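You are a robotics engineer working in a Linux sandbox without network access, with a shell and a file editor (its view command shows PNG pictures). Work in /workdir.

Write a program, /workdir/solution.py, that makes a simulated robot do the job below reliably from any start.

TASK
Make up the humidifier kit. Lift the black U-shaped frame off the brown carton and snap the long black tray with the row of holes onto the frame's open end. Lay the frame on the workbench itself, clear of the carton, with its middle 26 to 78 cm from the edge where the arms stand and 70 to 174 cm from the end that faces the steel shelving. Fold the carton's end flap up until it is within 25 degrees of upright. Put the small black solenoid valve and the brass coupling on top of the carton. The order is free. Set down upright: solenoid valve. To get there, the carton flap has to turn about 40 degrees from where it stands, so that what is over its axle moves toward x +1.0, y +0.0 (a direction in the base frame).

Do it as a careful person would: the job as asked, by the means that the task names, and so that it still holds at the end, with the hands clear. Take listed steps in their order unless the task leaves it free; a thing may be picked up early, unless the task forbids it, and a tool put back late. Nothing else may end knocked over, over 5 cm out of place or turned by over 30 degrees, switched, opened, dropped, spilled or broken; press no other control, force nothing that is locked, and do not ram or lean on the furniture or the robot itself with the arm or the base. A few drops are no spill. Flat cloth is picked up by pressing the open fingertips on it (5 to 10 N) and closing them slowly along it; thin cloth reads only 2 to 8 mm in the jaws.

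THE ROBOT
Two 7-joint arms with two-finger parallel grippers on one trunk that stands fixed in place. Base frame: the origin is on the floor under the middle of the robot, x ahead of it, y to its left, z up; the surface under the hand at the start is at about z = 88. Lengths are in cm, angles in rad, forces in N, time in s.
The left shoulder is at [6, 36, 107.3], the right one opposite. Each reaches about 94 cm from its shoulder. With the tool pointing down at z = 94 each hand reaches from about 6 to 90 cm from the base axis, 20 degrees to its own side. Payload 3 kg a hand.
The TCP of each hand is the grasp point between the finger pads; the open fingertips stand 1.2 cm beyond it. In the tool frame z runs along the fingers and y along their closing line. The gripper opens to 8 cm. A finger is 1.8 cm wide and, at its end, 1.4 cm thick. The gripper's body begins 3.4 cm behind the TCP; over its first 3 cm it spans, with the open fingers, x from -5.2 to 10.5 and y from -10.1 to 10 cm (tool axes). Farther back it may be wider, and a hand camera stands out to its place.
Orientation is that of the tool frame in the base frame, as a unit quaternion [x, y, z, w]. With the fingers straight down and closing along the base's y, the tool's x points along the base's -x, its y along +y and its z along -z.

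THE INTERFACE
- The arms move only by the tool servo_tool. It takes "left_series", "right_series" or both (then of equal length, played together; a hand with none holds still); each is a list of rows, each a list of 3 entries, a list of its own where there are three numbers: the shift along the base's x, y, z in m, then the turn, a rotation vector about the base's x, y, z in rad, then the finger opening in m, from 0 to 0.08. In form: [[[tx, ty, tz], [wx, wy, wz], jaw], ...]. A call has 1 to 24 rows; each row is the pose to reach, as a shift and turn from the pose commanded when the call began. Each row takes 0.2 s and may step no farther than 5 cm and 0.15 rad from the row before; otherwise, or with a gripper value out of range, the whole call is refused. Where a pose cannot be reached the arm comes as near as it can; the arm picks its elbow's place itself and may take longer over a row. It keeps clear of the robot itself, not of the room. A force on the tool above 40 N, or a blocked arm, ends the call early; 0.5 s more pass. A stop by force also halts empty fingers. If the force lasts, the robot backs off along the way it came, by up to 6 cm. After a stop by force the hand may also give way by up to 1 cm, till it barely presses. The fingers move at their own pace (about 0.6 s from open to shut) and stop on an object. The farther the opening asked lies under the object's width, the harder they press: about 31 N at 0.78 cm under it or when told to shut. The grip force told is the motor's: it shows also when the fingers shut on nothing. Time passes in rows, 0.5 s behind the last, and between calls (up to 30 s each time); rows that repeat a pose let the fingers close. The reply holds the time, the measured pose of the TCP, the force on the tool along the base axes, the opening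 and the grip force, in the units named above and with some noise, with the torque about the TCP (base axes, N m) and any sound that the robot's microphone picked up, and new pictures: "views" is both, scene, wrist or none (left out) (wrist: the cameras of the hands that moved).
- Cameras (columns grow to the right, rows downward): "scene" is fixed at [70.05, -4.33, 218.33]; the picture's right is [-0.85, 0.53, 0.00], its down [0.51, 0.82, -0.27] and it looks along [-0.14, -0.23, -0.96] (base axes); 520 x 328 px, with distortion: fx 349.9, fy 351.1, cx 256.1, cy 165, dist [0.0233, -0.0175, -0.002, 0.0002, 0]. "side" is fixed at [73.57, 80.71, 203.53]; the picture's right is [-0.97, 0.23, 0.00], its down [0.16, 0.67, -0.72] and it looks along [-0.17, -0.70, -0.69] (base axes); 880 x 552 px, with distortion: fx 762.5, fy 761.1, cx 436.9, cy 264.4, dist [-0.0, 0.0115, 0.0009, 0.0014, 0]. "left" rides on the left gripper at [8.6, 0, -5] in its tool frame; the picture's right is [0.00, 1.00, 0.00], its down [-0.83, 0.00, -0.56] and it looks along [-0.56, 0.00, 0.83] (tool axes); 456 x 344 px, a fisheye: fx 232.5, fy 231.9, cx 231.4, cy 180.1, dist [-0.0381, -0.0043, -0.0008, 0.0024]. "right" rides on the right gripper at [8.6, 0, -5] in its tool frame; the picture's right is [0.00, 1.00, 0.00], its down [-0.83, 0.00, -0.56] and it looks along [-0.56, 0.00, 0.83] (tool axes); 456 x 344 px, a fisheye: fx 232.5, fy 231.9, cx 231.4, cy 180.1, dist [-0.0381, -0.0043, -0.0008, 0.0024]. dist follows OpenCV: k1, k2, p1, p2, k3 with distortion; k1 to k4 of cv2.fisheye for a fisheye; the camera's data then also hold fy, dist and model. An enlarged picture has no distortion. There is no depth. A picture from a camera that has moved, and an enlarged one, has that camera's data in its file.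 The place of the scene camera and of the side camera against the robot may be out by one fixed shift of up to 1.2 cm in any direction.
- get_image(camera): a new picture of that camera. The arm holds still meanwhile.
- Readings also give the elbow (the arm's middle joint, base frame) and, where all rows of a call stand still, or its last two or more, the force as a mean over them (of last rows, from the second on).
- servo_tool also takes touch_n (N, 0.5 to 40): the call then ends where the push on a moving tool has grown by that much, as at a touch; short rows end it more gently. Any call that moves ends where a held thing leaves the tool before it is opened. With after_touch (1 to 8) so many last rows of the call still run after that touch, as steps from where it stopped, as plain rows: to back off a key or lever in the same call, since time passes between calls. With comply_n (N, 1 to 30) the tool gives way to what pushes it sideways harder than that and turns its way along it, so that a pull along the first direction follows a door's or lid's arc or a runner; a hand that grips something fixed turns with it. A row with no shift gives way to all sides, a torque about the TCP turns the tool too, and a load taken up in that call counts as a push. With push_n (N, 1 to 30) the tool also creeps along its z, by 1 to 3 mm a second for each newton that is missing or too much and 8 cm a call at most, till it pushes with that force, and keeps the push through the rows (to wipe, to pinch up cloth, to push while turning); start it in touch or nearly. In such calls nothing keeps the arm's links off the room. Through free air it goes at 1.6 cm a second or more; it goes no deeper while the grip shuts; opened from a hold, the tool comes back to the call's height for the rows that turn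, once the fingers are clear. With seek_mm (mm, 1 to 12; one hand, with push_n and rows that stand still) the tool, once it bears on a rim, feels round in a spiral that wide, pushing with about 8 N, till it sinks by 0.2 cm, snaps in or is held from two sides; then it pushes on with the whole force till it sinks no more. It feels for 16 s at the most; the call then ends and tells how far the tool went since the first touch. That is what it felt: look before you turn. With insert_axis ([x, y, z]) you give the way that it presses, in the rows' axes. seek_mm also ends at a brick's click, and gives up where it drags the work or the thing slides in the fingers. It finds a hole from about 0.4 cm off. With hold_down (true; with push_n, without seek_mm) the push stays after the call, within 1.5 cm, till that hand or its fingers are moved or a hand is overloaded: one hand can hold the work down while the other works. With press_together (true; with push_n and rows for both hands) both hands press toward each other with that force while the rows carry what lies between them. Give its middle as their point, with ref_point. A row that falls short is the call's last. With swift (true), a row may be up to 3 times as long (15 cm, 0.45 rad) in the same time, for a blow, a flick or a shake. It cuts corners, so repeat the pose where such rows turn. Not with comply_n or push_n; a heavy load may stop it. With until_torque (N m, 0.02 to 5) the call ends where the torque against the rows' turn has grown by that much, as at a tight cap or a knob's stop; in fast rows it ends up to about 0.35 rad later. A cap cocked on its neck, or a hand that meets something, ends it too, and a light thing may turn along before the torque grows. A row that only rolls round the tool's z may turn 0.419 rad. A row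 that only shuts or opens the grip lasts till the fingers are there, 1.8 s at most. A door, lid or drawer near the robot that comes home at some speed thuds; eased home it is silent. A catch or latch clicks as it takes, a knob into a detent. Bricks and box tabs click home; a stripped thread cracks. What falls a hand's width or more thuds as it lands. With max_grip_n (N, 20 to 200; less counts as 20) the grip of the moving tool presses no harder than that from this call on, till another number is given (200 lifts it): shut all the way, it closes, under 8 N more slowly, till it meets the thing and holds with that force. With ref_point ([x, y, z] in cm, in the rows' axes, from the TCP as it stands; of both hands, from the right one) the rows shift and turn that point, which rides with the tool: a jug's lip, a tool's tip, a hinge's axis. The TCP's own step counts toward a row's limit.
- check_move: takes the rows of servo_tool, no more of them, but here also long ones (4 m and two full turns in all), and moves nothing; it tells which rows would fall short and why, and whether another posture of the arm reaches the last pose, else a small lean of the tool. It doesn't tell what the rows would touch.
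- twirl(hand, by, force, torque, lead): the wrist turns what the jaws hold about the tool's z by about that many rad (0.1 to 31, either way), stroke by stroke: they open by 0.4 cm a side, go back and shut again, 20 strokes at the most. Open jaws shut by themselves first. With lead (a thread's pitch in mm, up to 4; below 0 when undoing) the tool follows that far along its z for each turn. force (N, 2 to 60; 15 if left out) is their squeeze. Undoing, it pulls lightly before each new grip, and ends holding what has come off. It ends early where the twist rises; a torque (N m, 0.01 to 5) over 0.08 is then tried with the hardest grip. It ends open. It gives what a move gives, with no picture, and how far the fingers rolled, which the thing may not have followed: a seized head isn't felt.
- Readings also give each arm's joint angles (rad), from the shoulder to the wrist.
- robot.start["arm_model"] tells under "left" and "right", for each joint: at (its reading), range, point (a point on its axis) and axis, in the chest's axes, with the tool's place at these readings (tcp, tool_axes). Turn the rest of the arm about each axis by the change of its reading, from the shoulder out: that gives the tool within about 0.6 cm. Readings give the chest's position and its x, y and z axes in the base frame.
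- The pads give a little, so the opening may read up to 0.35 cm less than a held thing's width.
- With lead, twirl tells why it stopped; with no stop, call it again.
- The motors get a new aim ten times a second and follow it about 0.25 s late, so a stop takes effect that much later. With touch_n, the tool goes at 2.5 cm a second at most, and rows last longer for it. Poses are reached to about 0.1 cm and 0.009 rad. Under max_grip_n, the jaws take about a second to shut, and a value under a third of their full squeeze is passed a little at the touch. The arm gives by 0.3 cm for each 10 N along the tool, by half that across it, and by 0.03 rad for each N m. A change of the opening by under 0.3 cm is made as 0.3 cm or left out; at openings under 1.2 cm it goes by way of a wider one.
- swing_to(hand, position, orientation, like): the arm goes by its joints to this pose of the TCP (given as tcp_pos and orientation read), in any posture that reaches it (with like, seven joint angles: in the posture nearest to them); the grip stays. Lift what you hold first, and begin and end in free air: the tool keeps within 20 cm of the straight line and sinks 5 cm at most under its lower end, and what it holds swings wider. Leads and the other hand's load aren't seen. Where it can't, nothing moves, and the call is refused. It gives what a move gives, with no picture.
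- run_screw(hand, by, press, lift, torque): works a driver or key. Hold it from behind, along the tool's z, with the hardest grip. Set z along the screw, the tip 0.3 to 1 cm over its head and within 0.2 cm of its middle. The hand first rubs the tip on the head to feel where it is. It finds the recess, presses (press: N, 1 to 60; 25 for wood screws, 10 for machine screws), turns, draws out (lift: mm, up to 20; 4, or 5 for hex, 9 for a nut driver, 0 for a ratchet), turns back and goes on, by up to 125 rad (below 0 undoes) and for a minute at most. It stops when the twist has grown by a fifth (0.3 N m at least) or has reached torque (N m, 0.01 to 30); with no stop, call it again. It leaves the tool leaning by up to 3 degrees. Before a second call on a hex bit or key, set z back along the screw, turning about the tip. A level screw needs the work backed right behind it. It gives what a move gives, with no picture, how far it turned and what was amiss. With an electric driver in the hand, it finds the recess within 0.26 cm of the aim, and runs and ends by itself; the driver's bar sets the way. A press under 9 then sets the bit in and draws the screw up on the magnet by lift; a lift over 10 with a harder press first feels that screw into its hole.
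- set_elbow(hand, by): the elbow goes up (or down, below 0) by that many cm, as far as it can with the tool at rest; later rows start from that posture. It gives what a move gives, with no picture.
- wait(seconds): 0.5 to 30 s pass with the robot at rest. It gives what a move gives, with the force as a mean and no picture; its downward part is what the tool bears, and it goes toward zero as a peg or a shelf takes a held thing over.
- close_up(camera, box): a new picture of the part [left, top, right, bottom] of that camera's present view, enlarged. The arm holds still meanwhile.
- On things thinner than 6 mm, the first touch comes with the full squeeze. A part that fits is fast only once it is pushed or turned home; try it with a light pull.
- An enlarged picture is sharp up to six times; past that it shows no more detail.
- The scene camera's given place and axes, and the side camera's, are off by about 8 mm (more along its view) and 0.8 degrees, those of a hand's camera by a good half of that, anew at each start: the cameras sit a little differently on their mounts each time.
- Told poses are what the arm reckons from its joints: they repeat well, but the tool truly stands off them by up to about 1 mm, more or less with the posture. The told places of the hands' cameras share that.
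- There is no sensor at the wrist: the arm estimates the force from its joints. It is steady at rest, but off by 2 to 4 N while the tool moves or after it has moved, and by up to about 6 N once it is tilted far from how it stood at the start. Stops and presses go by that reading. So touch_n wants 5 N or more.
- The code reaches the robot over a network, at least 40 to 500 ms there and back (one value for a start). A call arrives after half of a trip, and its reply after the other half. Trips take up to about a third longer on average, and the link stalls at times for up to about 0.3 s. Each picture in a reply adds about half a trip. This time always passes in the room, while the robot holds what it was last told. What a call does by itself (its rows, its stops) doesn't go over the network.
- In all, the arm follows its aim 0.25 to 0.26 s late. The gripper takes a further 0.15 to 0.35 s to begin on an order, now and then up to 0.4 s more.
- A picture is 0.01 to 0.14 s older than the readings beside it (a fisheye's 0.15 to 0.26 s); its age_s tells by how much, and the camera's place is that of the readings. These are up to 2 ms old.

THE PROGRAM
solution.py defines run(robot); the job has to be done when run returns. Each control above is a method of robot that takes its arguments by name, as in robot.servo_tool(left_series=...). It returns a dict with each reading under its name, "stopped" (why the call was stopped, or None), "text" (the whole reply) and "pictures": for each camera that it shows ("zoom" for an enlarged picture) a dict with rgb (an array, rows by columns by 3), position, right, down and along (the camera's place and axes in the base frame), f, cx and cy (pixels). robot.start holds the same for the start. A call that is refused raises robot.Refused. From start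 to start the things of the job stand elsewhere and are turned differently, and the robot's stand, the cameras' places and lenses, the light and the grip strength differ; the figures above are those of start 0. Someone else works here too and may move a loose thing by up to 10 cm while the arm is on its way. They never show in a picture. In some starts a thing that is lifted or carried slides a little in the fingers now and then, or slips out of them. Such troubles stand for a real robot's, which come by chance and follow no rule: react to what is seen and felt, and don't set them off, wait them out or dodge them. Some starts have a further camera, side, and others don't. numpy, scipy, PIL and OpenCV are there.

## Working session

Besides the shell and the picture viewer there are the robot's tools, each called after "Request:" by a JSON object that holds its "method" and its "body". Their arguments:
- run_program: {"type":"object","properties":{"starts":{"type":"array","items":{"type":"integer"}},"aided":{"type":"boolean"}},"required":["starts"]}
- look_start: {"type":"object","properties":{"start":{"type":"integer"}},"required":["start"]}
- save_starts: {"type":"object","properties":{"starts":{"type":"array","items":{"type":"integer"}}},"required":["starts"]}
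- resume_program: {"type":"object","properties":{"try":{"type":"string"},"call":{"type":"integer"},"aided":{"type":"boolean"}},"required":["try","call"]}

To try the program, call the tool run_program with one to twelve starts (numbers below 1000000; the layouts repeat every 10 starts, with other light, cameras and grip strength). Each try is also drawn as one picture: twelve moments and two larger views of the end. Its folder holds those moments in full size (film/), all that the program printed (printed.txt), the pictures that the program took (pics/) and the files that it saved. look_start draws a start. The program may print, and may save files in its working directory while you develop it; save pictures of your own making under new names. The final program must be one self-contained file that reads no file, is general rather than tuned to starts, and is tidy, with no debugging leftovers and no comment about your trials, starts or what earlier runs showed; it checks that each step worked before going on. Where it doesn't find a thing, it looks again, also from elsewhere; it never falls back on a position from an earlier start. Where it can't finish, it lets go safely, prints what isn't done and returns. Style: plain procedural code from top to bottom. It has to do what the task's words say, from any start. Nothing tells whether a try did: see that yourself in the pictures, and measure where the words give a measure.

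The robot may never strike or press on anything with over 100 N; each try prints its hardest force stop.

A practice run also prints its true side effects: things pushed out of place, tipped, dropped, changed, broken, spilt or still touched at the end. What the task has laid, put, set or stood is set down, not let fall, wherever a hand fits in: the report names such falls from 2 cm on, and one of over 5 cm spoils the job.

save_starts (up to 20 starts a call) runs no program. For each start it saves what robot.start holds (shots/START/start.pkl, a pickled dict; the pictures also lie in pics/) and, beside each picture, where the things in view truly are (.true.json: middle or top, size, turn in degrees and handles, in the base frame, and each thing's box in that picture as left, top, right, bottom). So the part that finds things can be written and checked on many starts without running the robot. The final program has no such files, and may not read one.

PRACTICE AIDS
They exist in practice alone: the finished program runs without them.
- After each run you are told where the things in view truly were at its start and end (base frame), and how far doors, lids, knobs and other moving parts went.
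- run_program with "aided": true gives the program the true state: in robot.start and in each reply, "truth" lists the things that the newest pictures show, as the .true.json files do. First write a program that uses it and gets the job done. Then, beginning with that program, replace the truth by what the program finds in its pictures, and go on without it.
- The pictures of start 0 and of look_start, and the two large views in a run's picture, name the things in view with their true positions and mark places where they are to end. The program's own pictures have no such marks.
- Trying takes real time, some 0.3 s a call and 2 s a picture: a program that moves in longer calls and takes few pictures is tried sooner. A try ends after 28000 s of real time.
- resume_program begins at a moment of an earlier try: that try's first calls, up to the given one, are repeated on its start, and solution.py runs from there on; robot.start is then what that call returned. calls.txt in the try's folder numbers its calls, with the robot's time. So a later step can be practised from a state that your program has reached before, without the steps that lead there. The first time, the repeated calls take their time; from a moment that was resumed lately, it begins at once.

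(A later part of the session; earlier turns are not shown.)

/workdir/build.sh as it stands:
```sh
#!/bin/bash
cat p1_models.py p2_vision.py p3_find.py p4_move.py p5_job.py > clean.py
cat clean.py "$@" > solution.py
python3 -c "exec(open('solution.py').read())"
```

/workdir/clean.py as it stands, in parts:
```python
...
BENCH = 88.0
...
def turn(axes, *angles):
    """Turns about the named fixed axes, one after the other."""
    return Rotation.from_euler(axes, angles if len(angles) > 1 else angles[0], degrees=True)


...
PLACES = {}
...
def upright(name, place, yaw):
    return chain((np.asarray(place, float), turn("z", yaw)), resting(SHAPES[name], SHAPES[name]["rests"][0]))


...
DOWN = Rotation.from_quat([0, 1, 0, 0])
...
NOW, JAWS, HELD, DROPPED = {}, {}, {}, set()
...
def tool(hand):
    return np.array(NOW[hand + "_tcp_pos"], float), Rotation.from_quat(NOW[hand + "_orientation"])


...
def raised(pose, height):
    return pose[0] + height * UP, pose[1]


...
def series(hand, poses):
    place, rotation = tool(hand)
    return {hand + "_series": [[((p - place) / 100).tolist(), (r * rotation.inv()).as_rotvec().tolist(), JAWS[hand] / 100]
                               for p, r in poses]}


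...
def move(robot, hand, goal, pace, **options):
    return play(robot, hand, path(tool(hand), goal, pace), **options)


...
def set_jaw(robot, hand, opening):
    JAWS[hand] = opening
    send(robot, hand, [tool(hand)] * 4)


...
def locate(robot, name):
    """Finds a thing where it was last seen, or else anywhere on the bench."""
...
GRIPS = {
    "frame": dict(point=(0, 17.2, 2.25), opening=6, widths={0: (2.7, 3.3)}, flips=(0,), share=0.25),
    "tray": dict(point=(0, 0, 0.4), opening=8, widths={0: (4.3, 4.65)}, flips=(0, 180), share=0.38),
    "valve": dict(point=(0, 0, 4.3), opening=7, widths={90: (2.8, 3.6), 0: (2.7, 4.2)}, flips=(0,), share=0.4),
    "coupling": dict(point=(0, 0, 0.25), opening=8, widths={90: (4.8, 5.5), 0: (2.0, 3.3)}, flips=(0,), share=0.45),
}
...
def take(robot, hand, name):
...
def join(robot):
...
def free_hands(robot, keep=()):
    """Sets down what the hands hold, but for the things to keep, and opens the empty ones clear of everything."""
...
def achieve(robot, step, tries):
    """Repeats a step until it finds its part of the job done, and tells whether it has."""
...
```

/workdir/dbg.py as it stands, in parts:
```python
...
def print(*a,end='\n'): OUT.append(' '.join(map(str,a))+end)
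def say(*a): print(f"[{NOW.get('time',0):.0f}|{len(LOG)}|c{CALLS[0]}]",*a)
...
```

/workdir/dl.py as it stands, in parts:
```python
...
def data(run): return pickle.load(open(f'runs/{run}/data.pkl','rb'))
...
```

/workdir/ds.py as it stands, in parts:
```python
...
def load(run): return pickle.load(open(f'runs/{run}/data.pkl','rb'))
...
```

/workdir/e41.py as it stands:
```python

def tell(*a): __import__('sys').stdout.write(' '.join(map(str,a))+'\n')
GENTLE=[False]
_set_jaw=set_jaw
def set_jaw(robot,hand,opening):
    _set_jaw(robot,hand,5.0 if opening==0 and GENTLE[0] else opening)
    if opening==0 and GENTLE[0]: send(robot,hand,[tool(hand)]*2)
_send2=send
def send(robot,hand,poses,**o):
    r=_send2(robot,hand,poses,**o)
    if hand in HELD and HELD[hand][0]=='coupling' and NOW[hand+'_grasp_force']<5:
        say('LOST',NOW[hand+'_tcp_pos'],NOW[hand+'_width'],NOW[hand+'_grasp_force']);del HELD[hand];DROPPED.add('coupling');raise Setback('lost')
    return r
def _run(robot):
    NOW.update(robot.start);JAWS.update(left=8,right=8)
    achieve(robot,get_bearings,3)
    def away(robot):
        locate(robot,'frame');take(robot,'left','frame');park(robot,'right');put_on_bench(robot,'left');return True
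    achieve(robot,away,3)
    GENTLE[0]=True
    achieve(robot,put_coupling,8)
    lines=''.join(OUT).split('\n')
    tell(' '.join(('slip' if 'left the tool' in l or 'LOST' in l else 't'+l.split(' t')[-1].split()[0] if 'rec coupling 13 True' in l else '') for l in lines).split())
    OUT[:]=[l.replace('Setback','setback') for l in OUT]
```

Request:
{"method": "run_program", "body": {"starts": [35,37,52,55,57,92], "aided": true}}

```text
start 35: the program ran to its end; ended at 660 s after 371 calls; force stops 0; side effects: pipe coupling tipped; picture: runs/078_start35/film.png
truly, at the start (base frame, cm): new pad frame middle [48.0, 5.2, 95.8], turned 180.0 degrees; grey workbench top [77.0, -25.0, 88.0], turned -90.0 degrees; carton flap middle [26.1, 8.0, 89.7], turned to 45.0 degrees (shut 0.0, open 170.0); brass coupling middle [41.2, -72.7, 89.4], turned -113.0 degrees; water panel carton middle [45.1, 8.0, 90.5], turned 0.0 degrees; solenoid valve middle [51.7, -34.1, 90.9], turned 6.0 degrees; clean distribution tray middle [50.0, -25.0, 90.5], turned 0.0 degrees; tuck tongue middle [25.1, 8.0, 91.9], turned to -0.0 degrees (shut 0.0, open 95.0)
truly, at the end (base frame, cm): new pad frame middle [48.0, 5.2, 95.8], turned 180.0 degrees; grey workbench top [77.0, -25.0, 88.0], turned -90.0 degrees; carton flap middle [26.1, 8.0, 89.7], turned to 45.0 degrees (shut 0.0, open 170.0); brass coupling middle [72.0, -64.0, 89.3], turned -120.0 degrees; water panel carton middle [45.1, 8.0, 90.5], turned 0.0 degrees; solenoid valve middle [51.7, -34.1, 90.9], turned 6.0 degrees; power switch middle [66.4, -89.5, 112.6], turned to 0.0 degrees (shut 0.0, open 70.0); water valve lever middle [55.6, -92.5, 94.5], turned to 0.0 degrees (shut 0.0,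 open 90.0); blower switch middle [66.4, -97.5, 112.6], turned to 0.0 degrees (shut 0.0, open 70.0); humidity dial middle [66.5, -93.5, 122.8], turned to 0.0 degrees (shut 0.0, open 270.0); ink pad middle [60.4, 58.5, 88.6], turned -90.0 degrees; clean distribution tray middle [50.0, -25.0, 90.5], turned 0.0 degrees
truly, parts that move: carton flap turns from 0 (shut) to 170 (open) degrees: 45 at the start, 45 to 45 on the way, 45 at the end; tuck tongue turns from 0 (shut) to 95 (open) degrees: -0 at the start, -0 to -0 on the way, -0 at the end; power switch turns from 0 (shut) to 70 (open) degrees: 0 at the start, 0 to 0 on the way, 0 at the end; ink pad lid turns from 0 (shut) to 180 (open) degrees: 180 at the start, 180 to 180 on the way, 180 at the end; parcel scale tare button slides from 0 (shut) to 2 (open) mm: -0 at the start, -0 to -0 on the way, -0 at the end; spray bottle trigger turns from 0 (shut) to 20 (open) degrees: -0 at the start, -0 to -0 on the way, -0 at the end; humidity dial turns from 0 (shut) to 270 (open) degrees: 0 at the start, 0 to 0 on the way, 0 at the end; blower switch turns from 0 (shut) to 70 (open) degrees: 0 at the start, 0 to 0 on the way, 0 at the end
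.....[t0>0 d32 z3.2 off1.2].[t0>120 d10 z3.2 off1.7].[t120>61 d29 z3.2 off4.8][t61>120 d20 z3.2 off1.2].....

start 37: the program ran to its end; ended at 564 s after 352 calls; force stops 0; side effects: pipe coupling tipped; picture: runs/078_start37/film.png
truly, at the start (base frame, cm): new pad frame middle [48.0, 0.2, 95.8], turned 180.0 degrees; grey workbench top [77.0, -30.0, 88.0], turned -90.0 degrees; carton flap middle [26.1, 3.0, 89.7], turned to 45.0 degrees (shut 0.0, open 170.0); brass coupling middle [38.7, -70.0, 89.4], turned 134.0 degrees; water panel carton middle [45.1, 3.0, 90.5], turned 0.0 degrees; solenoid valve middle [52.9, -51.2, 90.9], turned -148.0 degrees; clean distribution tray middle [50.0, -30.0, 90.5], turned 0.0 degrees; tuck tongue middle [25.1, 3.0, 91.9], turned to -0.0 degrees (shut 0.0, open 95.0)
truly, at the end (base frame, cm): new pad frame middle [48.0, 0.2, 95.8], turned 180.0 degrees; grey workbench top [77.0, -30.0, 88.0], turned -90.0 degrees; carton flap middle [26.1, 3.0, 89.7], turned to 45.0 degrees (shut 0.0, open 170.0); brass coupling middle [40.3, -66.2, 89.3], turned 60.0 degrees; water panel carton middle [45.1, 3.0, 90.5], turned 0.0 degrees; solenoid valve middle [52.9, -51.2, 90.9], turned -148.0 degrees; water valve lever middle [55.6, -97.5, 94.5], turned to 0.0 degrees (shut 0.0, open 90.0); clean distribution tray middle [50.0, -30.0, 90.5], turned 0.0 degrees; ink pad middle [60.4, 53.5, 88.6], turned -90.0 degrees; power switch middle [66.4, -94.5, 112.6], turned to 0.0 degrees (shut 0.0, open 70.0); rubber stamp middle [64.0, 65.0, 91.9], turned -86.0 degrees; ink pad lid middle [67.8, 53.5, 88.2], turned to 180.0 degrees (shut 0.0, open 180.0)
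truly, parts that move: carton flap turns from 0 (shut) to 170 (open) degrees: 45 at the start, 45 to 45 on the way, 45 at the end; tuck tongue turns from 0 (shut) to 95 (open) degrees: -0 at the start, -0 to -0 on the way, -0 at the end; ink pad lid turns from 0 (shut) to 180 (open) degrees: 180 at the start, 180 to 180 on the way, 180 at the end; spray bottle trigger turns from 0 (shut) to 20 (open) degrees: -0 at the start, -0 to -0 on the way, -0 at the end; power switch turns from 0 (shut) to 70 (open) degrees: 0 at the start, 0 to 0 on the way, 0 at the end; humidity dial turns from 0 (shut) to 270 (open) degrees: 0 at the start, 0 to 0 on the way, 0 at the end; blower switch turns from 0 (shut) to 70 (open) degrees: 0 at the start, 0 to 0 on the way, 0 at the end; water valve lever turns from 0 (shut) to 90 (open) degrees: 0 at the start, 0 to 0 on the way, 0 at the end
[t0>120 d24 z3.5 off3.3]........[t120>61 d15 z4.6 off3.5]......

start 52: the program ran to its end; ended at 595 s after 381 calls; force stops 0; side effects: none; picture: runs/078_start52/film.png
truly, at the start (base frame, cm): new pad frame middle [48.0, -4.8, 95.8], turned 180.0 degrees; grey workbench top [77.0, -35.0, 88.0], turned -90.0 degrees; carton flap middle [26.1, -2.0, 89.7], turned to 45.0 degrees (shut 0.0, open 170.0); brass coupling middle [36.0, -64.9, 89.4], turned -34.0 degrees; water panel carton middle [45.1, -2.0, 90.5], turned 0.0 degrees; solenoid valve middle [54.9, -47.7, 90.9], turned -19.0 degrees; clean distribution tray middle [50.0, -35.0, 90.5], turned 0.0 degrees
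truly, at the end (base frame, cm): new pad frame middle [48.0, -4.8, 95.8], turned 180.0 degrees; grey workbench top [77.0, -35.0, 88.0], turned -90.0 degrees; carton flap middle [26.1, -2.0, 89.7], turned to 45.0 degrees (shut 0.0, open 170.0); brass coupling middle [72.1, -64.0, 89.4], turned 60.0 degrees; water panel carton middle [45.1, -2.0, 90.5], turned 0.0 degrees; solenoid valve middle [54.9, -47.7, 90.9], turned -19.0 degrees; clean distribution tray middle [50.0, -35.0, 90.5], turned 0.0 degrees; ink pad middle [60.4, 48.5, 88.6], turned -90.0 degrees; power switch middle [66.4, -99.5, 112.6], turned to 0.0 degrees (shut 0.0, open 70.0); water valve lever middle [55.6, -102.5, 94.5], turned to 0.0 degrees (shut 0.0, open 90.0); rubber stamp middle [64.0, 60.0, 91.9], turned -86.0 degrees; cleaning cloth middle [40.5, 70.4, 88.3], its own corners [[26.1, 83.5, 88.3], [27.5, 56.7, 88.6], [54.7, 57.8, 88.1], [54.0, 84.4, 88.3]], 96% lying open; ink pad lid middle [67.8, 48.5, 88.2], turned to 180.0 degrees (shut 0.0, open 180.0)
truly, parts that move: carton flap turns from 0 (shut) to 170 (open) degrees: 45 at the start, 45 to 45 on the way, 45 at the end; ink pad lid turns from 0 (shut) to 180 (open) degrees: 180 at the start, 180 to 180 on the way, 180 at the end; tuck tongue turns from 0 (shut) to 95 (open) degrees: -0 at the start, -0 to -0 on the way, -0 at the end; parcel scale tare button slides from 0 (shut) to 2 (open) mm: -0 at the start, -0 to -0 on the way, -0 at the end; spray bottle trigger turns from 0 (shut) to 20 (open) degrees: -0 at the start, -0 to -0 on the way, -0 at the end; power switch turns from 0 (shut) to 70 (open) degrees: 0 at the start, 0 to 0 on the way, 0 at the end; water valve lever turns from 0 (shut) to 90 (open) degrees: 0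 at the start, 0 to 0 on the way, 0 at the end
..[t0>0 d32 z2.4 off0.5]...[t0>0 d18 z3.1 off0.6]...[t0>0 d11 z3.2 off1.9].[t0>0 d23 z3.1 off0.6].[t0>0 d0 z3.3 off0.5].

start 55: the program ran to its end; ended at 648 s after 379 calls; force stops 0; side effects: pipe coupling tipped; picture: runs/078_start55/film.png
truly, at the start (base frame, cm): new pad frame middle [48.0, 5.2, 95.8], turned 180.0 degrees; grey workbench top [77.0, -25.0, 88.0], turned -90.0 degrees; carton flap middle [26.1, 8.0, 89.7], turned to 45.0 degrees (shut 0.0, open 170.0); brass coupling middle [41.2, -72.7, 89.4], turned -113.0 degrees; water panel carton middle [45.1, 8.0, 90.5], turned 0.0 degrees; solenoid valve middle [51.7, -34.1, 90.9], turned 6.0 degrees; clean distribution tray middle [50.0, -25.0, 90.5], turned 0.0 degrees; tuck tongue middle [25.1, 8.0, 91.9], turned to -0.0 degrees (shut 0.0, open 95.0)
truly, at the end (base frame, cm): new pad frame middle [48.0, 5.2, 95.8], turned 180.0 degrees; grey workbench top [77.0, -25.0, 88.0], turned -90.0 degrees; carton flap middle [26.1, 8.0, 89.7], turned to 45.0 degrees (shut 0.0, open 170.0); brass coupling middle [72.2, -64.2, 89.3], turned -120.0 degrees; water panel carton middle [45.1, 8.0, 90.5], turned 0.0 degrees; solenoid valve middle [51.7, -34.1, 90.9], turned 6.0 degrees; power switch middle [66.4, -89.5, 112.6], turned to 0.0 degrees (shut 0.0, open 70.0); water valve lever middle [55.6, -92.5, 94.5], turned to 0.0 degrees (shut 0.0, open 90.0); blower switch middle [66.4, -97.5, 112.6], turned to 0.0 degrees (shut 0.0, open 70.0); humidity dial middle [66.5, -93.5, 122.8], turned to 0.0 degrees (shut 0.0, open 270.0); ink pad middle [60.4, 58.5, 88.6], turned -90.0 degrees
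truly, parts that move: carton flap turns from 0 (shut) to 170 (open) degrees: 45 at the start, 45 to 45 on the way, 45 at the end; tuck tongue turns from 0 (shut) to 95 (open) degrees: -0 at the start, -0 to -0 on the way, -0 at the end; power switch turns from 0 (shut) to 70 (open) degrees: 0 at the start, 0 to 0 on the way, 0 at the end; ink pad lid turns from 0 (shut) to 180 (open) degrees: 180 at the start, 180 to 180 on the way, 180 at the end; parcel scale tare button slides from 0 (shut) to 2 (open) mm: -0 at the start, -0 to -0 on the way, -0 at the end; spray bottle trigger turns from 0 (shut) to 20 (open) degrees: -0 at the start, -0 to -0 on the way, -0 at the end; humidity dial turns from 0 (shut) to 270 (open) degrees: 0 at the start, 0 to 0 on the way, 0 at the end; blower switch turns from 0 (shut) to 70 (open) degrees: 0 at the start, 0 to 0 on the way, 0 at the end
[t0>61 d31 z3.2 off0.3].[t61>61 d0 z3.2 off0.0]..[t61>61 d12 z3.2 off0.5]..[t61>61 d10 z3.2 off0.2]..[t61>61 d25 z3.2 off0.2]....

start 57: the program ran to its end; ended at 639 s after 391 calls; force stops 0; side effects: pipe coupling tipped; picture: runs/078_start57/film.png
truly, at the start (base frame, cm): new pad frame middle [48.0, 0.2, 95.8], turned 180.0 degrees; grey workbench top [77.0, -30.0, 88.0], turned -90.0 degrees; carton flap middle [26.1, 3.0, 89.7], turned to 45.0 degrees (shut 0.0, open 170.0); brass coupling middle [38.7, -70.0, 89.4], turned 134.0 degrees; water panel carton middle [45.1, 3.0, 90.5], turned 0.0 degrees; solenoid valve middle [52.9, -51.2, 90.9], turned -148.0 degrees; clean distribution tray middle [50.0, -30.0, 90.5], turned 0.0 degrees
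truly, at the end (base frame, cm): new pad frame middle [48.0, 0.2, 95.8], turned 180.0 degrees; grey workbench top [77.0, -30.0, 88.0], turned -90.0 degrees; carton flap middle [26.1, 3.0, 89.7], turned to 45.0 degrees (shut 0.0, open 170.0); brass coupling middle [52.5, -62.8, 89.3], turned 61.0 degrees; water panel carton middle [45.1, 3.0, 90.5], turned 0.0 degrees; solenoid valve middle [52.9, -51.2, 90.9], turned -148.0 degrees; clean distribution tray middle [50.0, -30.0, 90.5], turned 0.0 degrees; water valve lever middle [55.6, -97.5, 94.5], turned to 0.0 degrees (shut 0.0, open 90.0); power switch middle [66.4, -94.5, 112.6], turned to 0.0 degrees (shut 0.0, open 70.0); ink pad middle [60.4, 53.5, 88.6], turned -90.0 degrees; rubber stamp middle [64.0, 65.0, 91.9], turned -86.0 degrees; ink pad lid middle [67.8, 53.5, 88.2], turned to 180.0 degrees (shut 0.0, open 180.0)
truly, parts that move: carton flap turns from 0 (shut) to 170 (open) degrees: 45 at the start, 45 to 45 on the way, 45 at the end; ink pad lid turns from 0 (shut) to 180 (open) degrees: 180 at the start, 180 to 180 on the way, 180 at the end; tuck tongue turns from 0 (shut) to 95 (open) degrees: -0 at the start, -0 to -0 on the way, -0 at the end; parcel scale tare button slides from 0 (shut) to 2 (open) mm: -0 at the start, -0 to -0 on the way, -0 at the end; spray bottle trigger turns from 0 (shut) to 20 (open) degrees: -0 at the start, -0 to -0 on the way, -0 at the end; power switch turns from 0 (shut) to 70 (open) degrees: 0 at the start, 0 to 0 on the way, 0 at the end; humidity dial turns from 0 (shut) to 270 (open) degrees: 0 at the start, 0 to 0 on the way, 0 at the end; blower switch turns from 0 (shut) to 70 (open) degrees: 0 at the start, 0 to 0 on the way, 0 at the end
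x...[t0>0 d6 z3.8 off0.9]...[t0>61 d32 z3.1 off0.8].[t61>120 d20 z4.7 off2.4]xxxxx

start 92: the program crashed; ended at 463 s after 306 calls; force stops 0; side effects: pipe coupling tipped; picture: runs/078_start92/film.png
truly, at the start (base frame, cm): new pad frame middle [48.0, -4.8, 95.8], turned 180.0 degrees; grey workbench top [77.0, -35.0, 88.0], turned -90.0 degrees; carton flap middle [26.1, -2.0, 89.7], turned to 45.0 degrees (shut 0.0, open 170.0); brass coupling middle [36.0, -64.9, 89.4], turned -34.0 degrees; water panel carton middle [45.1, -2.0, 90.5], turned 0.0 degrees; solenoid valve middle [54.9, -47.7, 90.9], turned -19.0 degrees; clean distribution tray middle [50.0, -35.0, 90.5], turned 0.0 degrees; tuck tongue middle [25.1, -2.0, 91.9], turned to -0.0 degrees (shut 0.0, open 95.0)
truly, at the end (base frame, cm): new pad frame middle [48.0, -4.8, 95.8], turned 180.0 degrees; grey workbench top [77.0, -35.0, 88.0], turned -90.0 degrees; carton flap middle [26.1, -2.0, 89.7], turned to 45.0 degrees (shut 0.0, open 170.0); brass coupling middle [72.1, -64.1, 89.4], turned 60.0 degrees; water panel carton middle [45.1, -2.0, 90.5], turned 0.0 degrees; solenoid valve middle [54.9, -47.7, 90.9], turned -19.0 degrees; clean distribution tray middle [50.0, -35.0, 90.5], turned 0.0 degrees; ink pad middle [60.4, 48.5, 88.6], turned -90.0 degrees; power switch middle [66.4, -99.5, 112.6], turned to 0.0 degrees (shut 0.0, open 70.0); water valve lever middle [55.6, -102.5, 94.5], turned to 0.0 degrees (shut 0.0, open 90.0); rubber stamp middle [64.0, 60.0, 91.9], turned -86.0 degrees; cleaning cloth middle [40.6, 70.4, 88.3], its own corners [[26.2, 83.5, 88.3], [27.5, 56.7, 88.6], [54.7, 57.8, 88.1], [54.0, 84.4, 88.3]], 96% lying open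; ink pad lid middle [67.8, 48.5, 88.2], turned to 180.0 degrees (shut 0.0, open 180.0)
truly, parts that move: carton flap turns from 0 (shut) to 170 (open) degrees: 45 at the start, 45 to 45 on the way, 45 at the end; tuck tongue turns from 0 (shut) to 95 (open) degrees: -0 at the start, -0 to -0 on the way, -0 at the end; ink pad lid turns from 0 (shut) to 180 (open) degrees: 180 at the start, 180 to 180 on the way, 180 at the end; parcel scale tare button slides from 0 (shut) to 2 (open) mm: -0 at the start, -0 to -0 on the way, -0 at the end; spray bottle trigger turns from 0 (shut) to 20 (open) degrees: -0 at the start, -0 to -0 on the way, -0 at the end; power switch turns from 0 (shut) to 70 (open) degrees: 0 at the start, 0 to 0 on the way, 0 at the end; humidity dial turns from 0 (shut) to 270 (open) degrees: 0 at the start, 0 to 0 on the way, 0 at the end; water valve lever turns from 0 (shut) to 90 (open) degrees: 0 at the start, 0 to 0 on the way, 0 at the end
Traceback (most recent call last):
  File "solution.py", line 1351, in run
    try: _run(Counted(robot))
         ~~~~^^^^^^^^^^^^^^^^
  File "solution.py", line 1390, in _run
    sure=False;t0=TRUTH['brass coupling']['tilt'];a=PLACES['coupling'][0]
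                  ~~~~~^^^^^^^^^^^^^^^^^^
KeyError: 'brass coupling'
```

```bash
cd /workdir && tail -32 runs/078_start57/log.txt | cut -c1-200; echo ======; tail -12 runs/078_start92/log.txt | cut -c1-200; echo; grep -c "left the tool" runs/078_*/log.txt
```

```text
[344|27|c202] took coupling w 5.2 g 18.7 slant 0 lean 0
[355|27|c206] down False -0.07 w 5.2
[358|27|c208] set coupling [40.0, -66.0, 89.3] [0.0, 0.0, 60.0]
[365|28|c214] hover coupling 0.79 [-0.07, 0.02, -0.0]  err[-0.17, 0.02, -0.1] y60.0 t0
[374|28|c219] took coupling w 5.2 g 18.5 slant 0 lean 0
[379|28|c221] STOP right stopped in row 21 (right hand): the held thing left the tool; the commanded [72.05, -63.99, 92.68]
[379|28|c221] setback the coupling slipped out of the hand
[394|31|c235] rec coupling 13 True [0.9, 0.42, 0.47, 0.92] [70.15, -63.32, 89.3] [0.0, -0.0, 48.2] err[-0.05, -0.02, 0.0] y47.0 t61 2s
[406|32|c242] hover coupling 0.81 [-0.07, 0.03, 0.0]  err[-0.12, 0.01, 0.0] y47.0 t61
[414|32|c247] took coupling w 5.2 g 18.6 slant 0 lean 0
[425|32|c251] down False -0.04 w 5.2
[428|32|c253] set coupling [40.0, -66.0, 89.3] [0.0, 0.0, 60.0]
[435|33|c259] hover coupling 0.8 [-0.0, -0.12, -0.0]  err[-0.1, -0.02, -0.0] y60.0 t61
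[444|33|c264] took coupling w 5.22 g 18.5 slant 0 lean 0
[448|33|c266] STOP right stopped in row 15 (right hand): the held thing left the tool; the commanded [59.78, -64.79, 94.23]
[448|33|c266] setback the coupling slipped out of the hand
[463|36|c278] rec coupling 13 True [0.93, 0.37, 0.31, 0.94] [52.33, -62.82, 89.3] [0.0, 0.0, 61.6] err[-0.17, -0.02, -0.0] y61.0 t120 2s
[476|37|c285] hover coupling 0.86 [0.13, 0.09, 0.0]  err[-0.04, 0.07, -0.0] y61.0 t120
[486|37|c291] setback the fingers did not close on the coupling as they should
[505|40|c304] rec coupling 13 True 0.9 [52.45, -62.79, 89.3] [0.0, -0.0, 61.5] err[-0.05, 0.01, -0.0] y61.0 t120 0s
[515|41|c310] hover coupling 0.79 [-0.0, 0.07, 0.0]  err[-0.06, 0.08, -0.0] y61.0 t120
[525|41|c316] setback the fingers did not close on the coupling as they should
[543|44|c329] rec coupling 13 True 0.91 [52.46, -62.8, 89.3] [0.0, -0.0, 61.8] err[-0.04, -0.0, -0.0] y61.0 t120 0s
[553|45|c335] hover coupling 0.83 [-0.03, 0.07, 0.0]  err[-0.06, 0.06, -0.0] y61.0 t120
[563|45|c341] setback the fingers did not close on the coupling as they should
[581|48|c354] rec coupling 13 True 0.91 [52.45, -62.81, 89.3] [0.0, -0.0, 61.4] err[-0.05, -0.01, -0.0] y61.0 t120 0s
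[591|49|c360] hover coupling 0.83 [0.03, 0.1, 0.0]  err[-0.03, 0.09, -0.0] y61.0 t120
[601|49|c366] setback the fingers did not close on the coupling as they should
[619|52|c379] rec coupling 13 True 0.9 [52.44, -62.81, 89.3] [0.0, -0.0, 61.7] err[-0.06, -0.01, -0.0] y61.0 t120 0s
[629|53|c385] hover coupling 0.78 [0.02, 0.06, 0.0]  err[-0.04, 0.05, -0.0] y61.0 t120
[639|53|c391] setback the fingers did not close on the coupling as they should
[639|53|c391] real 636
======
[396|38|c266] took coupling w 5.2 g 20.0 slant 0 lean 0
[406|38|c270] down False 0.02 w 5.2
[410|38|c272] set coupling [72.0, -64.0, 89.3] [0.0, 0.0, 60.0]
[416|39|c278] hover coupling 0.88 [-0.01, -0.01, 0.0]  err[-0.11, -0.01, -0.1] y60.0 t180
[424|39|c283] took coupling w 5.2 g 20.0 slant 0 lean 0
[433|39|c287] down False -0.03 w 5.2
[436|39|c289] set coupling [40.0, -66.0, 89.3] [0.0, 0.0, 60.0]
[443|40|c295] hover coupling 0.88 [0.04, -0.02, 0.0] 
[450|40|c300] took coupling w 5.2 g 19.9 slant 0 lean 0
[460|40|c304] down False 0.02 w 5.2
[463|40|c306] set coupling [72.0, -64.0, 89.3] [0.0, 0.0, 60.0]
[463|40|c306] real 516

runs/078_start35/log.txt:4
runs/078_start37/log.txt:2
runs/078_start52/log.txt:4
runs/078_start55/log.txt:5
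runs/078_start57/log.txt:3
runs/078_start92/log.txt:5
```

```bash
cd /workdir && ./build.sh && md5sum solution.py clean.py && awk '{ if (length($0)>m) m=length($0) } END {print m, NR}' solution.py
```

```text
893e66778a26ddf3566167551216307c  solution.py
893e66778a26ddf3566167551216307c  clean.py
127 1256
```

```bash
cd /workdir && python3 - <<'EOF'
import pickle,numpy as np
exec(open('clean.py').read())
d=pickle.load(open('runs/078_start57/data.pkl','rb'))
for n in (32,36,40,44):
    e=d['log'][n];y=e['tool'][1].apply([0,1,0]);c=e['places']['coupling'][1].apply([1,0,0])
    print(n,'closing line vs coupling axis',round(np.degrees(np.arccos(abs(y@c)))),'jaw',e['jaw'])
s=open('e41.py').read()
s=s[:s.index('_send2=send')]+'''
def _run(robot):
    NOW.update(robot.start);JAWS.update(left=8,right=8)
    achieve(robot,get_bearings,3)
    GENTLE[0]=True
    for g in (0,): GRIPS['coupling']['widths'].pop(g)
    res={'along':[],'across':[]};mid=np.array([58.0,-70.0])
    for k in range(20):
        try:
            free_hands(robot)
            if k==0: locate(robot,'coupling')
            t0=TRUTH.get('brass coupling',{}).get('tilt')
            take(robot,'right','coupling')
            kind=('along','across')[k%2];sign=(1,-1)[k//2%2]
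            wrist=turn('z',-30)*DOWN;way=sign*wrist.apply([0,1,0] if kind=='along' else [1,0,0])
            z=tool('right')[0][2];a=np.r_[mid,z]-9*way
            move(robot,'right',(a,wrist),2.2)
            rows=series('right',[(a+2.2*i*way,wrist) for i in range(1,10)])
            for r in rows['right_series'][3:]: r[2]=0.056
            del HELD['right'];JAWS['right']=5.6
            NOW.update(robot.servo_tool(**rows))
            PLACES['coupling']=upright('coupling',(*mid,BENCH),60)
            move(robot,'right',raised(tool('right'),6),3);set_jaw(robot,'right',8)
            locate(robot,'coupling');t=TRUTH.get('brass coupling',{})
            off=abs(np.cross(way[:2],np.array(t.get('centre',(0,0,0)))[:2]-mid))
            res[kind].append(f"{t0}>{t.get('tilt')}({off:.1f})")
        except Setback as e:
            say('setback',e);res['along'].append('x');locate(robot,'coupling')
    for k,v in res.items(): tell(k,' '.join(v))
'''
open('e43.py','w').write(s)
EOF
./build.sh dbg.py e43.py
```

```text
32 closing line vs coupling axis 0 jaw 8.0
36 closing line vs coupling axis 90 jaw 8.0
40 closing line vs coupling axis 90 jaw 8.0
44 closing line vs coupling axis 90 jaw 8.0
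```

Request:
{"method": "run_program", "body": {"starts": [70,71,73], "aided": true}}

```text
start 70: the program ran to its end; ended at 999 s after 605 calls; force stops 0; side effects: pipe coupling tipped; picture: runs/079_start70/film.png
truly, at the start (base frame, cm): new pad frame middle [53.0, -4.8, 95.8], turned 180.0 degrees; grey workbench top [82.0, -35.0, 88.0], turned -90.0 degrees; carton flap middle [31.1, -2.0, 89.7], turned to 45.0 degrees (shut 0.0, open 170.0); brass coupling middle [67.0, -82.8, 89.4], turned 117.0 degrees; water panel carton middle [50.1, -2.0, 90.5], turned 0.0 degrees; solenoid valve middle [78.6, -31.0, 90.9], turned 80.0 degrees; clean distribution tray middle [55.0, -35.0, 90.5], turned 0.0 degrees; tuck tongue middle [30.1, -2.0, 91.9], turned to -0.0 degrees (shut 0.0, open 95.0)
truly, at the end (base frame, cm): new pad frame middle [53.0, -4.8, 95.8], turned 180.0 degrees; grey workbench top [82.0, -35.0, 88.0], turned -90.0 degrees; carton flap middle [31.1, -2.0, 89.7], turned to 45.0 degrees (shut 0.0, open 170.0); brass coupling middle [54.4, -66.8, 89.3], turned 55.0 degrees; water panel carton middle [50.1, -2.0, 90.5], turned 0.0 degrees; solenoid valve middle [78.6, -31.0, 90.9], turned 80.0 degrees; power switch middle [71.4, -99.5, 112.6], turned to 0.0 degrees (shut 0.0, open 70.0); water valve lever middle [60.6, -102.5, 94.5], turned to 0.0 degrees (shut 0.0, open 90.0); blower switch middle [71.4, -107.5, 112.6], turned to 0.0 degrees (shut 0.0, open 70.0); humidity dial middle [71.5, -103.5, 122.8], turned to 0.0 degrees (shut 0.0, open 270.0); clean distribution tray middle [55.0, -35.0, 90.5], turned 0.0 degrees; ink pad middle [65.4, 48.5, 88.6], turned -90.0 degrees; cleaning cloth middle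 [45.5, 70.4, 88.3], its own corners [[31.1, 83.5, 88.3], [32.5, 56.7, 88.6], [59.7, 57.8, 88.1], [59.0, 84.4, 88.3]], 96% lying open
truly, parts that move: carton flap turns from 0 (shut) to 170 (open) degrees: 45 at the start, 45 to 45 on the way, 45 at the end; tuck tongue turns from 0 (shut) to 95 (open) degrees: -0 at the start, -0 to -0 on the way, -0 at the end; ink pad lid turns from 0 (shut) to 180 (open) degrees: 180 at the start, 180 to 180 on the way, 180 at the end; parcel scale tare button slides from 0 (shut) to 2 (open) mm: -0 at the start, -0 to -0 on the way, -0 at the end; spray bottle trigger turns from 0 (shut) to 20 (open) degrees: -0 at the start, -0 to -0 on the way, -0 at the end; power switch turns from 0 (shut) to 70 (open) degrees: 0 at the start, 0 to 0 on the way, 0 at the end; humidity dial turns from 0 (shut) to 270 (open) degrees: 0 at the start, 0 to 0 on the way, 0 at the end; water valve lever turns from 0 (shut) to 90 (open) degrees: 0 at the start, 0 to 0 on the way, 0 at the end
along 0>0(0.0) 0>0(0.3) 61>61(0.7) 0>0(0.3) 0>0(0.2) 61>0(9.0) 0>0(0.2) 0>0(0.3) 0>0(0.7) 120>120(0.1)
across 0>0(0.1) 0>61(1.0) 61>0(0.1) 0>0(0.2) 0>61(0.0) 0>0(1.9) 0>0(0.4) 0>0(0.1) 0>120(0.3) 120>120(1.0)

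start 71: the program ran to its end; ended at 927 s after 602 calls; force stops 0; side effects: pipe coupling tipped; picture: runs/079_start71/film.png
truly, at the start (base frame, cm): new pad frame middle [48.0, -4.8, 95.8], turned 180.0 degrees; grey workbench top [77.0, -35.0, 88.0], turned -90.0 degrees; carton flap middle [26.1, -2.0, 89.7], turned to 45.0 degrees (shut 0.0, open 170.0); brass coupling middle [68.6, -58.8, 89.4], turned -162.0 degrees; water panel carton middle [45.1, -2.0, 90.5], turned 0.0 degrees; solenoid valve middle [74.4, -32.6, 90.9], turned -81.0 degrees; clean distribution tray middle [50.0, -35.0, 90.5], turned 0.0 degrees; tuck tongue middle [25.1, -2.0, 91.9], turned to -0.0 degrees (shut 0.0, open 95.0)
truly, at the end (base frame, cm): 
truly, parts that move: carton flap turns from 0 (shut) to 170 (open) degrees: 45 at the start, 45 to 45 on the way, 45 at the end; tuck tongue turns from 0 (shut) to 95 (open) degrees: -0 at the start, -0 to -0 on the way, -0 at the end; ink pad lid turns from 0 (shut) to 180 (open) degrees: 180 at the start, 180 to 180 on the way, 180 at the end; parcel scale tare button slides from 0 (shut) to 2 (open) mm: -0 at the start, -0 to -0 on the way, -0 at the end; spray bottle trigger turns from 0 (shut) to 20 (open) degrees: -0 at the start, -0 to -0 on the way, -0 at the end; power switch turns from 0 (shut) to 70 (open) degrees: 0 at the start, 0 to 0 on the way, 0 at the end; humidity dial turns from 0 (shut) to 270 (open) degrees: 0 at the start, 0 to 0 on the way, 0 at the end; water valve lever turns from 0 (shut) to 90 (open) degrees: 0 at the start, 0 to 0 on the way, 0 at the end
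along 0>0(1.2) 61>0(4.8) 0>0(0.0) 0>0(0.2) 61>61(0.5) 61>61(0.1) 120>120(0.2) 61>61(0.1) 61>61(0.2) 61>120(0.1)
across 0>61(0.8) 0>0(0.3) 0>0(0.3) 0>61(0.1) 61>61(0.3) 61>120(0.2) 120>61(0.7) 61>61(0.6) 61>61(0.7) 120>None(31.6)

start 73: the program ran to its end; ended at 942 s after 602 calls; force stops 0; side effects: pipe coupling tipped; picture: runs/079_start73/film.png
truly, at the start (base frame, cm): new pad frame middle [48.0, -4.8, 95.8], turned 180.0 degrees; grey workbench top [77.0, -35.0, 88.0], turned -90.0 degrees; carton flap middle [26.1, -2.0, 89.7], turned to 45.0 degrees (shut 0.0, open 170.0); brass coupling middle [67.1, -66.9, 89.4], turned -112.0 degrees; water panel carton middle [45.1, -2.0, 90.5], turned 0.0 degrees; solenoid valve middle [73.9, -29.3, 90.9], turned 8.0 degrees; clean distribution tray middle [50.0, -35.0, 90.5], turned 0.0 degrees; tuck tongue middle [25.1, -2.0, 91.9], turned to -0.0 degrees (shut 0.0, open 95.0)
truly, at the end (base frame, cm): new pad frame middle [48.0, -4.8, 95.8], turned 180.0 degrees; grey workbench top [77.0, -35.0, 88.0], turned -90.0 degrees; carton flap middle [26.1, -2.0, 89.7], turned to 45.0 degrees (shut 0.0, open 170.0); brass coupling middle [58.6, -70.6, 89.3], turned -114.0 degrees; water panel carton middle [45.1, -2.0, 90.5], turned 0.0 degrees; solenoid valve middle [73.9, -29.3, 90.9], turned 8.0 degrees; power switch middle [66.4, -99.5, 112.6], turned to 0.0 degrees (shut 0.0, open 70.0); water valve lever middle [55.6, -102.5, 94.5], turned to 0.0 degrees (shut 0.0, open 90.0); blower switch middle [66.4, -107.5, 112.6], turned to 0.0 degrees (shut 0.0, open 70.0); humidity dial middle [66.5, -103.5, 122.8], turned to 0.0 degrees (shut 0.0, open 270.0); ink pad middle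 [60.4, 48.5, 88.6], turned -90.0 degrees; clean distribution tray middle [50.0, -35.0, 90.5], turned 0.0 degrees; rubber stamp middle [64.0, 60.0, 91.9], turned -86.0 degrees; cleaning cloth middle [40.6, 70.4, 88.3], its own corners [[26.2, 83.5, 88.3], [27.5, 56.7, 88.6], [54.7, 57.8, 88.1], [54.0, 84.4, 88.3]], 96% lying open; ink pad lid middle [67.8, 48.5, 88.2], turned to 180.0 degrees (shut 0.0, open 180.0)
truly, parts that move: carton flap turns from 0 (shut) to 170 (open) degrees: 45 at the start, 45 to 45 on the way, 45 at the end; tuck tongue turns from 0 (shut) to 95 (open) degrees: -0 at the start, -0 to -0 on the way, -0 at the end; ink pad lid turns from 0 (shut) to 180 (open) degrees: 180 at the start, 180 to 180 on the way, 180 at the end; parcel scale tare button slides from 0 (shut) to 2 (open) mm: -0 at the start, -0 to -0 on the way, -0 at the end; spray bottle trigger turns from 0 (shut) to 20 (open) degrees: -0 at the start, -0 to -0 on the way, -0 at the end; power switch turns from 0 (shut) to 70 (open) degrees: 0 at the start, 0 to 0 on the way, 0 at the end; humidity dial turns from 0 (shut) to 270 (open) degrees: 0 at the start, 0 to 0 on the way, 0 at the end; water valve lever turns from 0 (shut) to 90 (open) degrees: 0 at the start, 0 to 0 on the way, 0 at the end
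along 0>61(1.0) 61>0(1.4) 0>61(2.2) 120>120(1.1) 120>120(0.2) 120>180(1.2) 61>61(0.0) 61>61(0.4) 61>61(1.2) 61>120(1.4)
across 61>61(0.1) 0>0(0.7) 61>120(0.3) 120>120(0.2) 120>120(0.5) 180>61(0.2) 61>61(0.0) 61>61(0.2) 61>61(0.4) 120>120(0.2)
```

```bash
cd /workdir && tail -3 runs/079_start71/log.txt | cut -c1-200; ./build.sh && md5sum solution.py && cp solution.py final_v80.py && grep -nE "open\(|pickle|truth|DEBUG|import " solution.py
```

```text
[904|90|c586] took coupling w 5.21 g 18.1 slant 0 lean 0
[927|93|c602] rec coupling 13 True [0.92, 0.52, 0.3, 0.92] [54.89, -68.83, 89.3] [-0.0, -0.0, 88.0] 2s
[927|93|c602] real 1049
893e66778a26ddf3566167551216307c  solution.py
5:import itertools
6:from operator import itemgetter
8:import cv2
9:import numpy as np
10:from scipy.spatial import ConvexHull
11:from scipy.spatial.transform import Rotation
```

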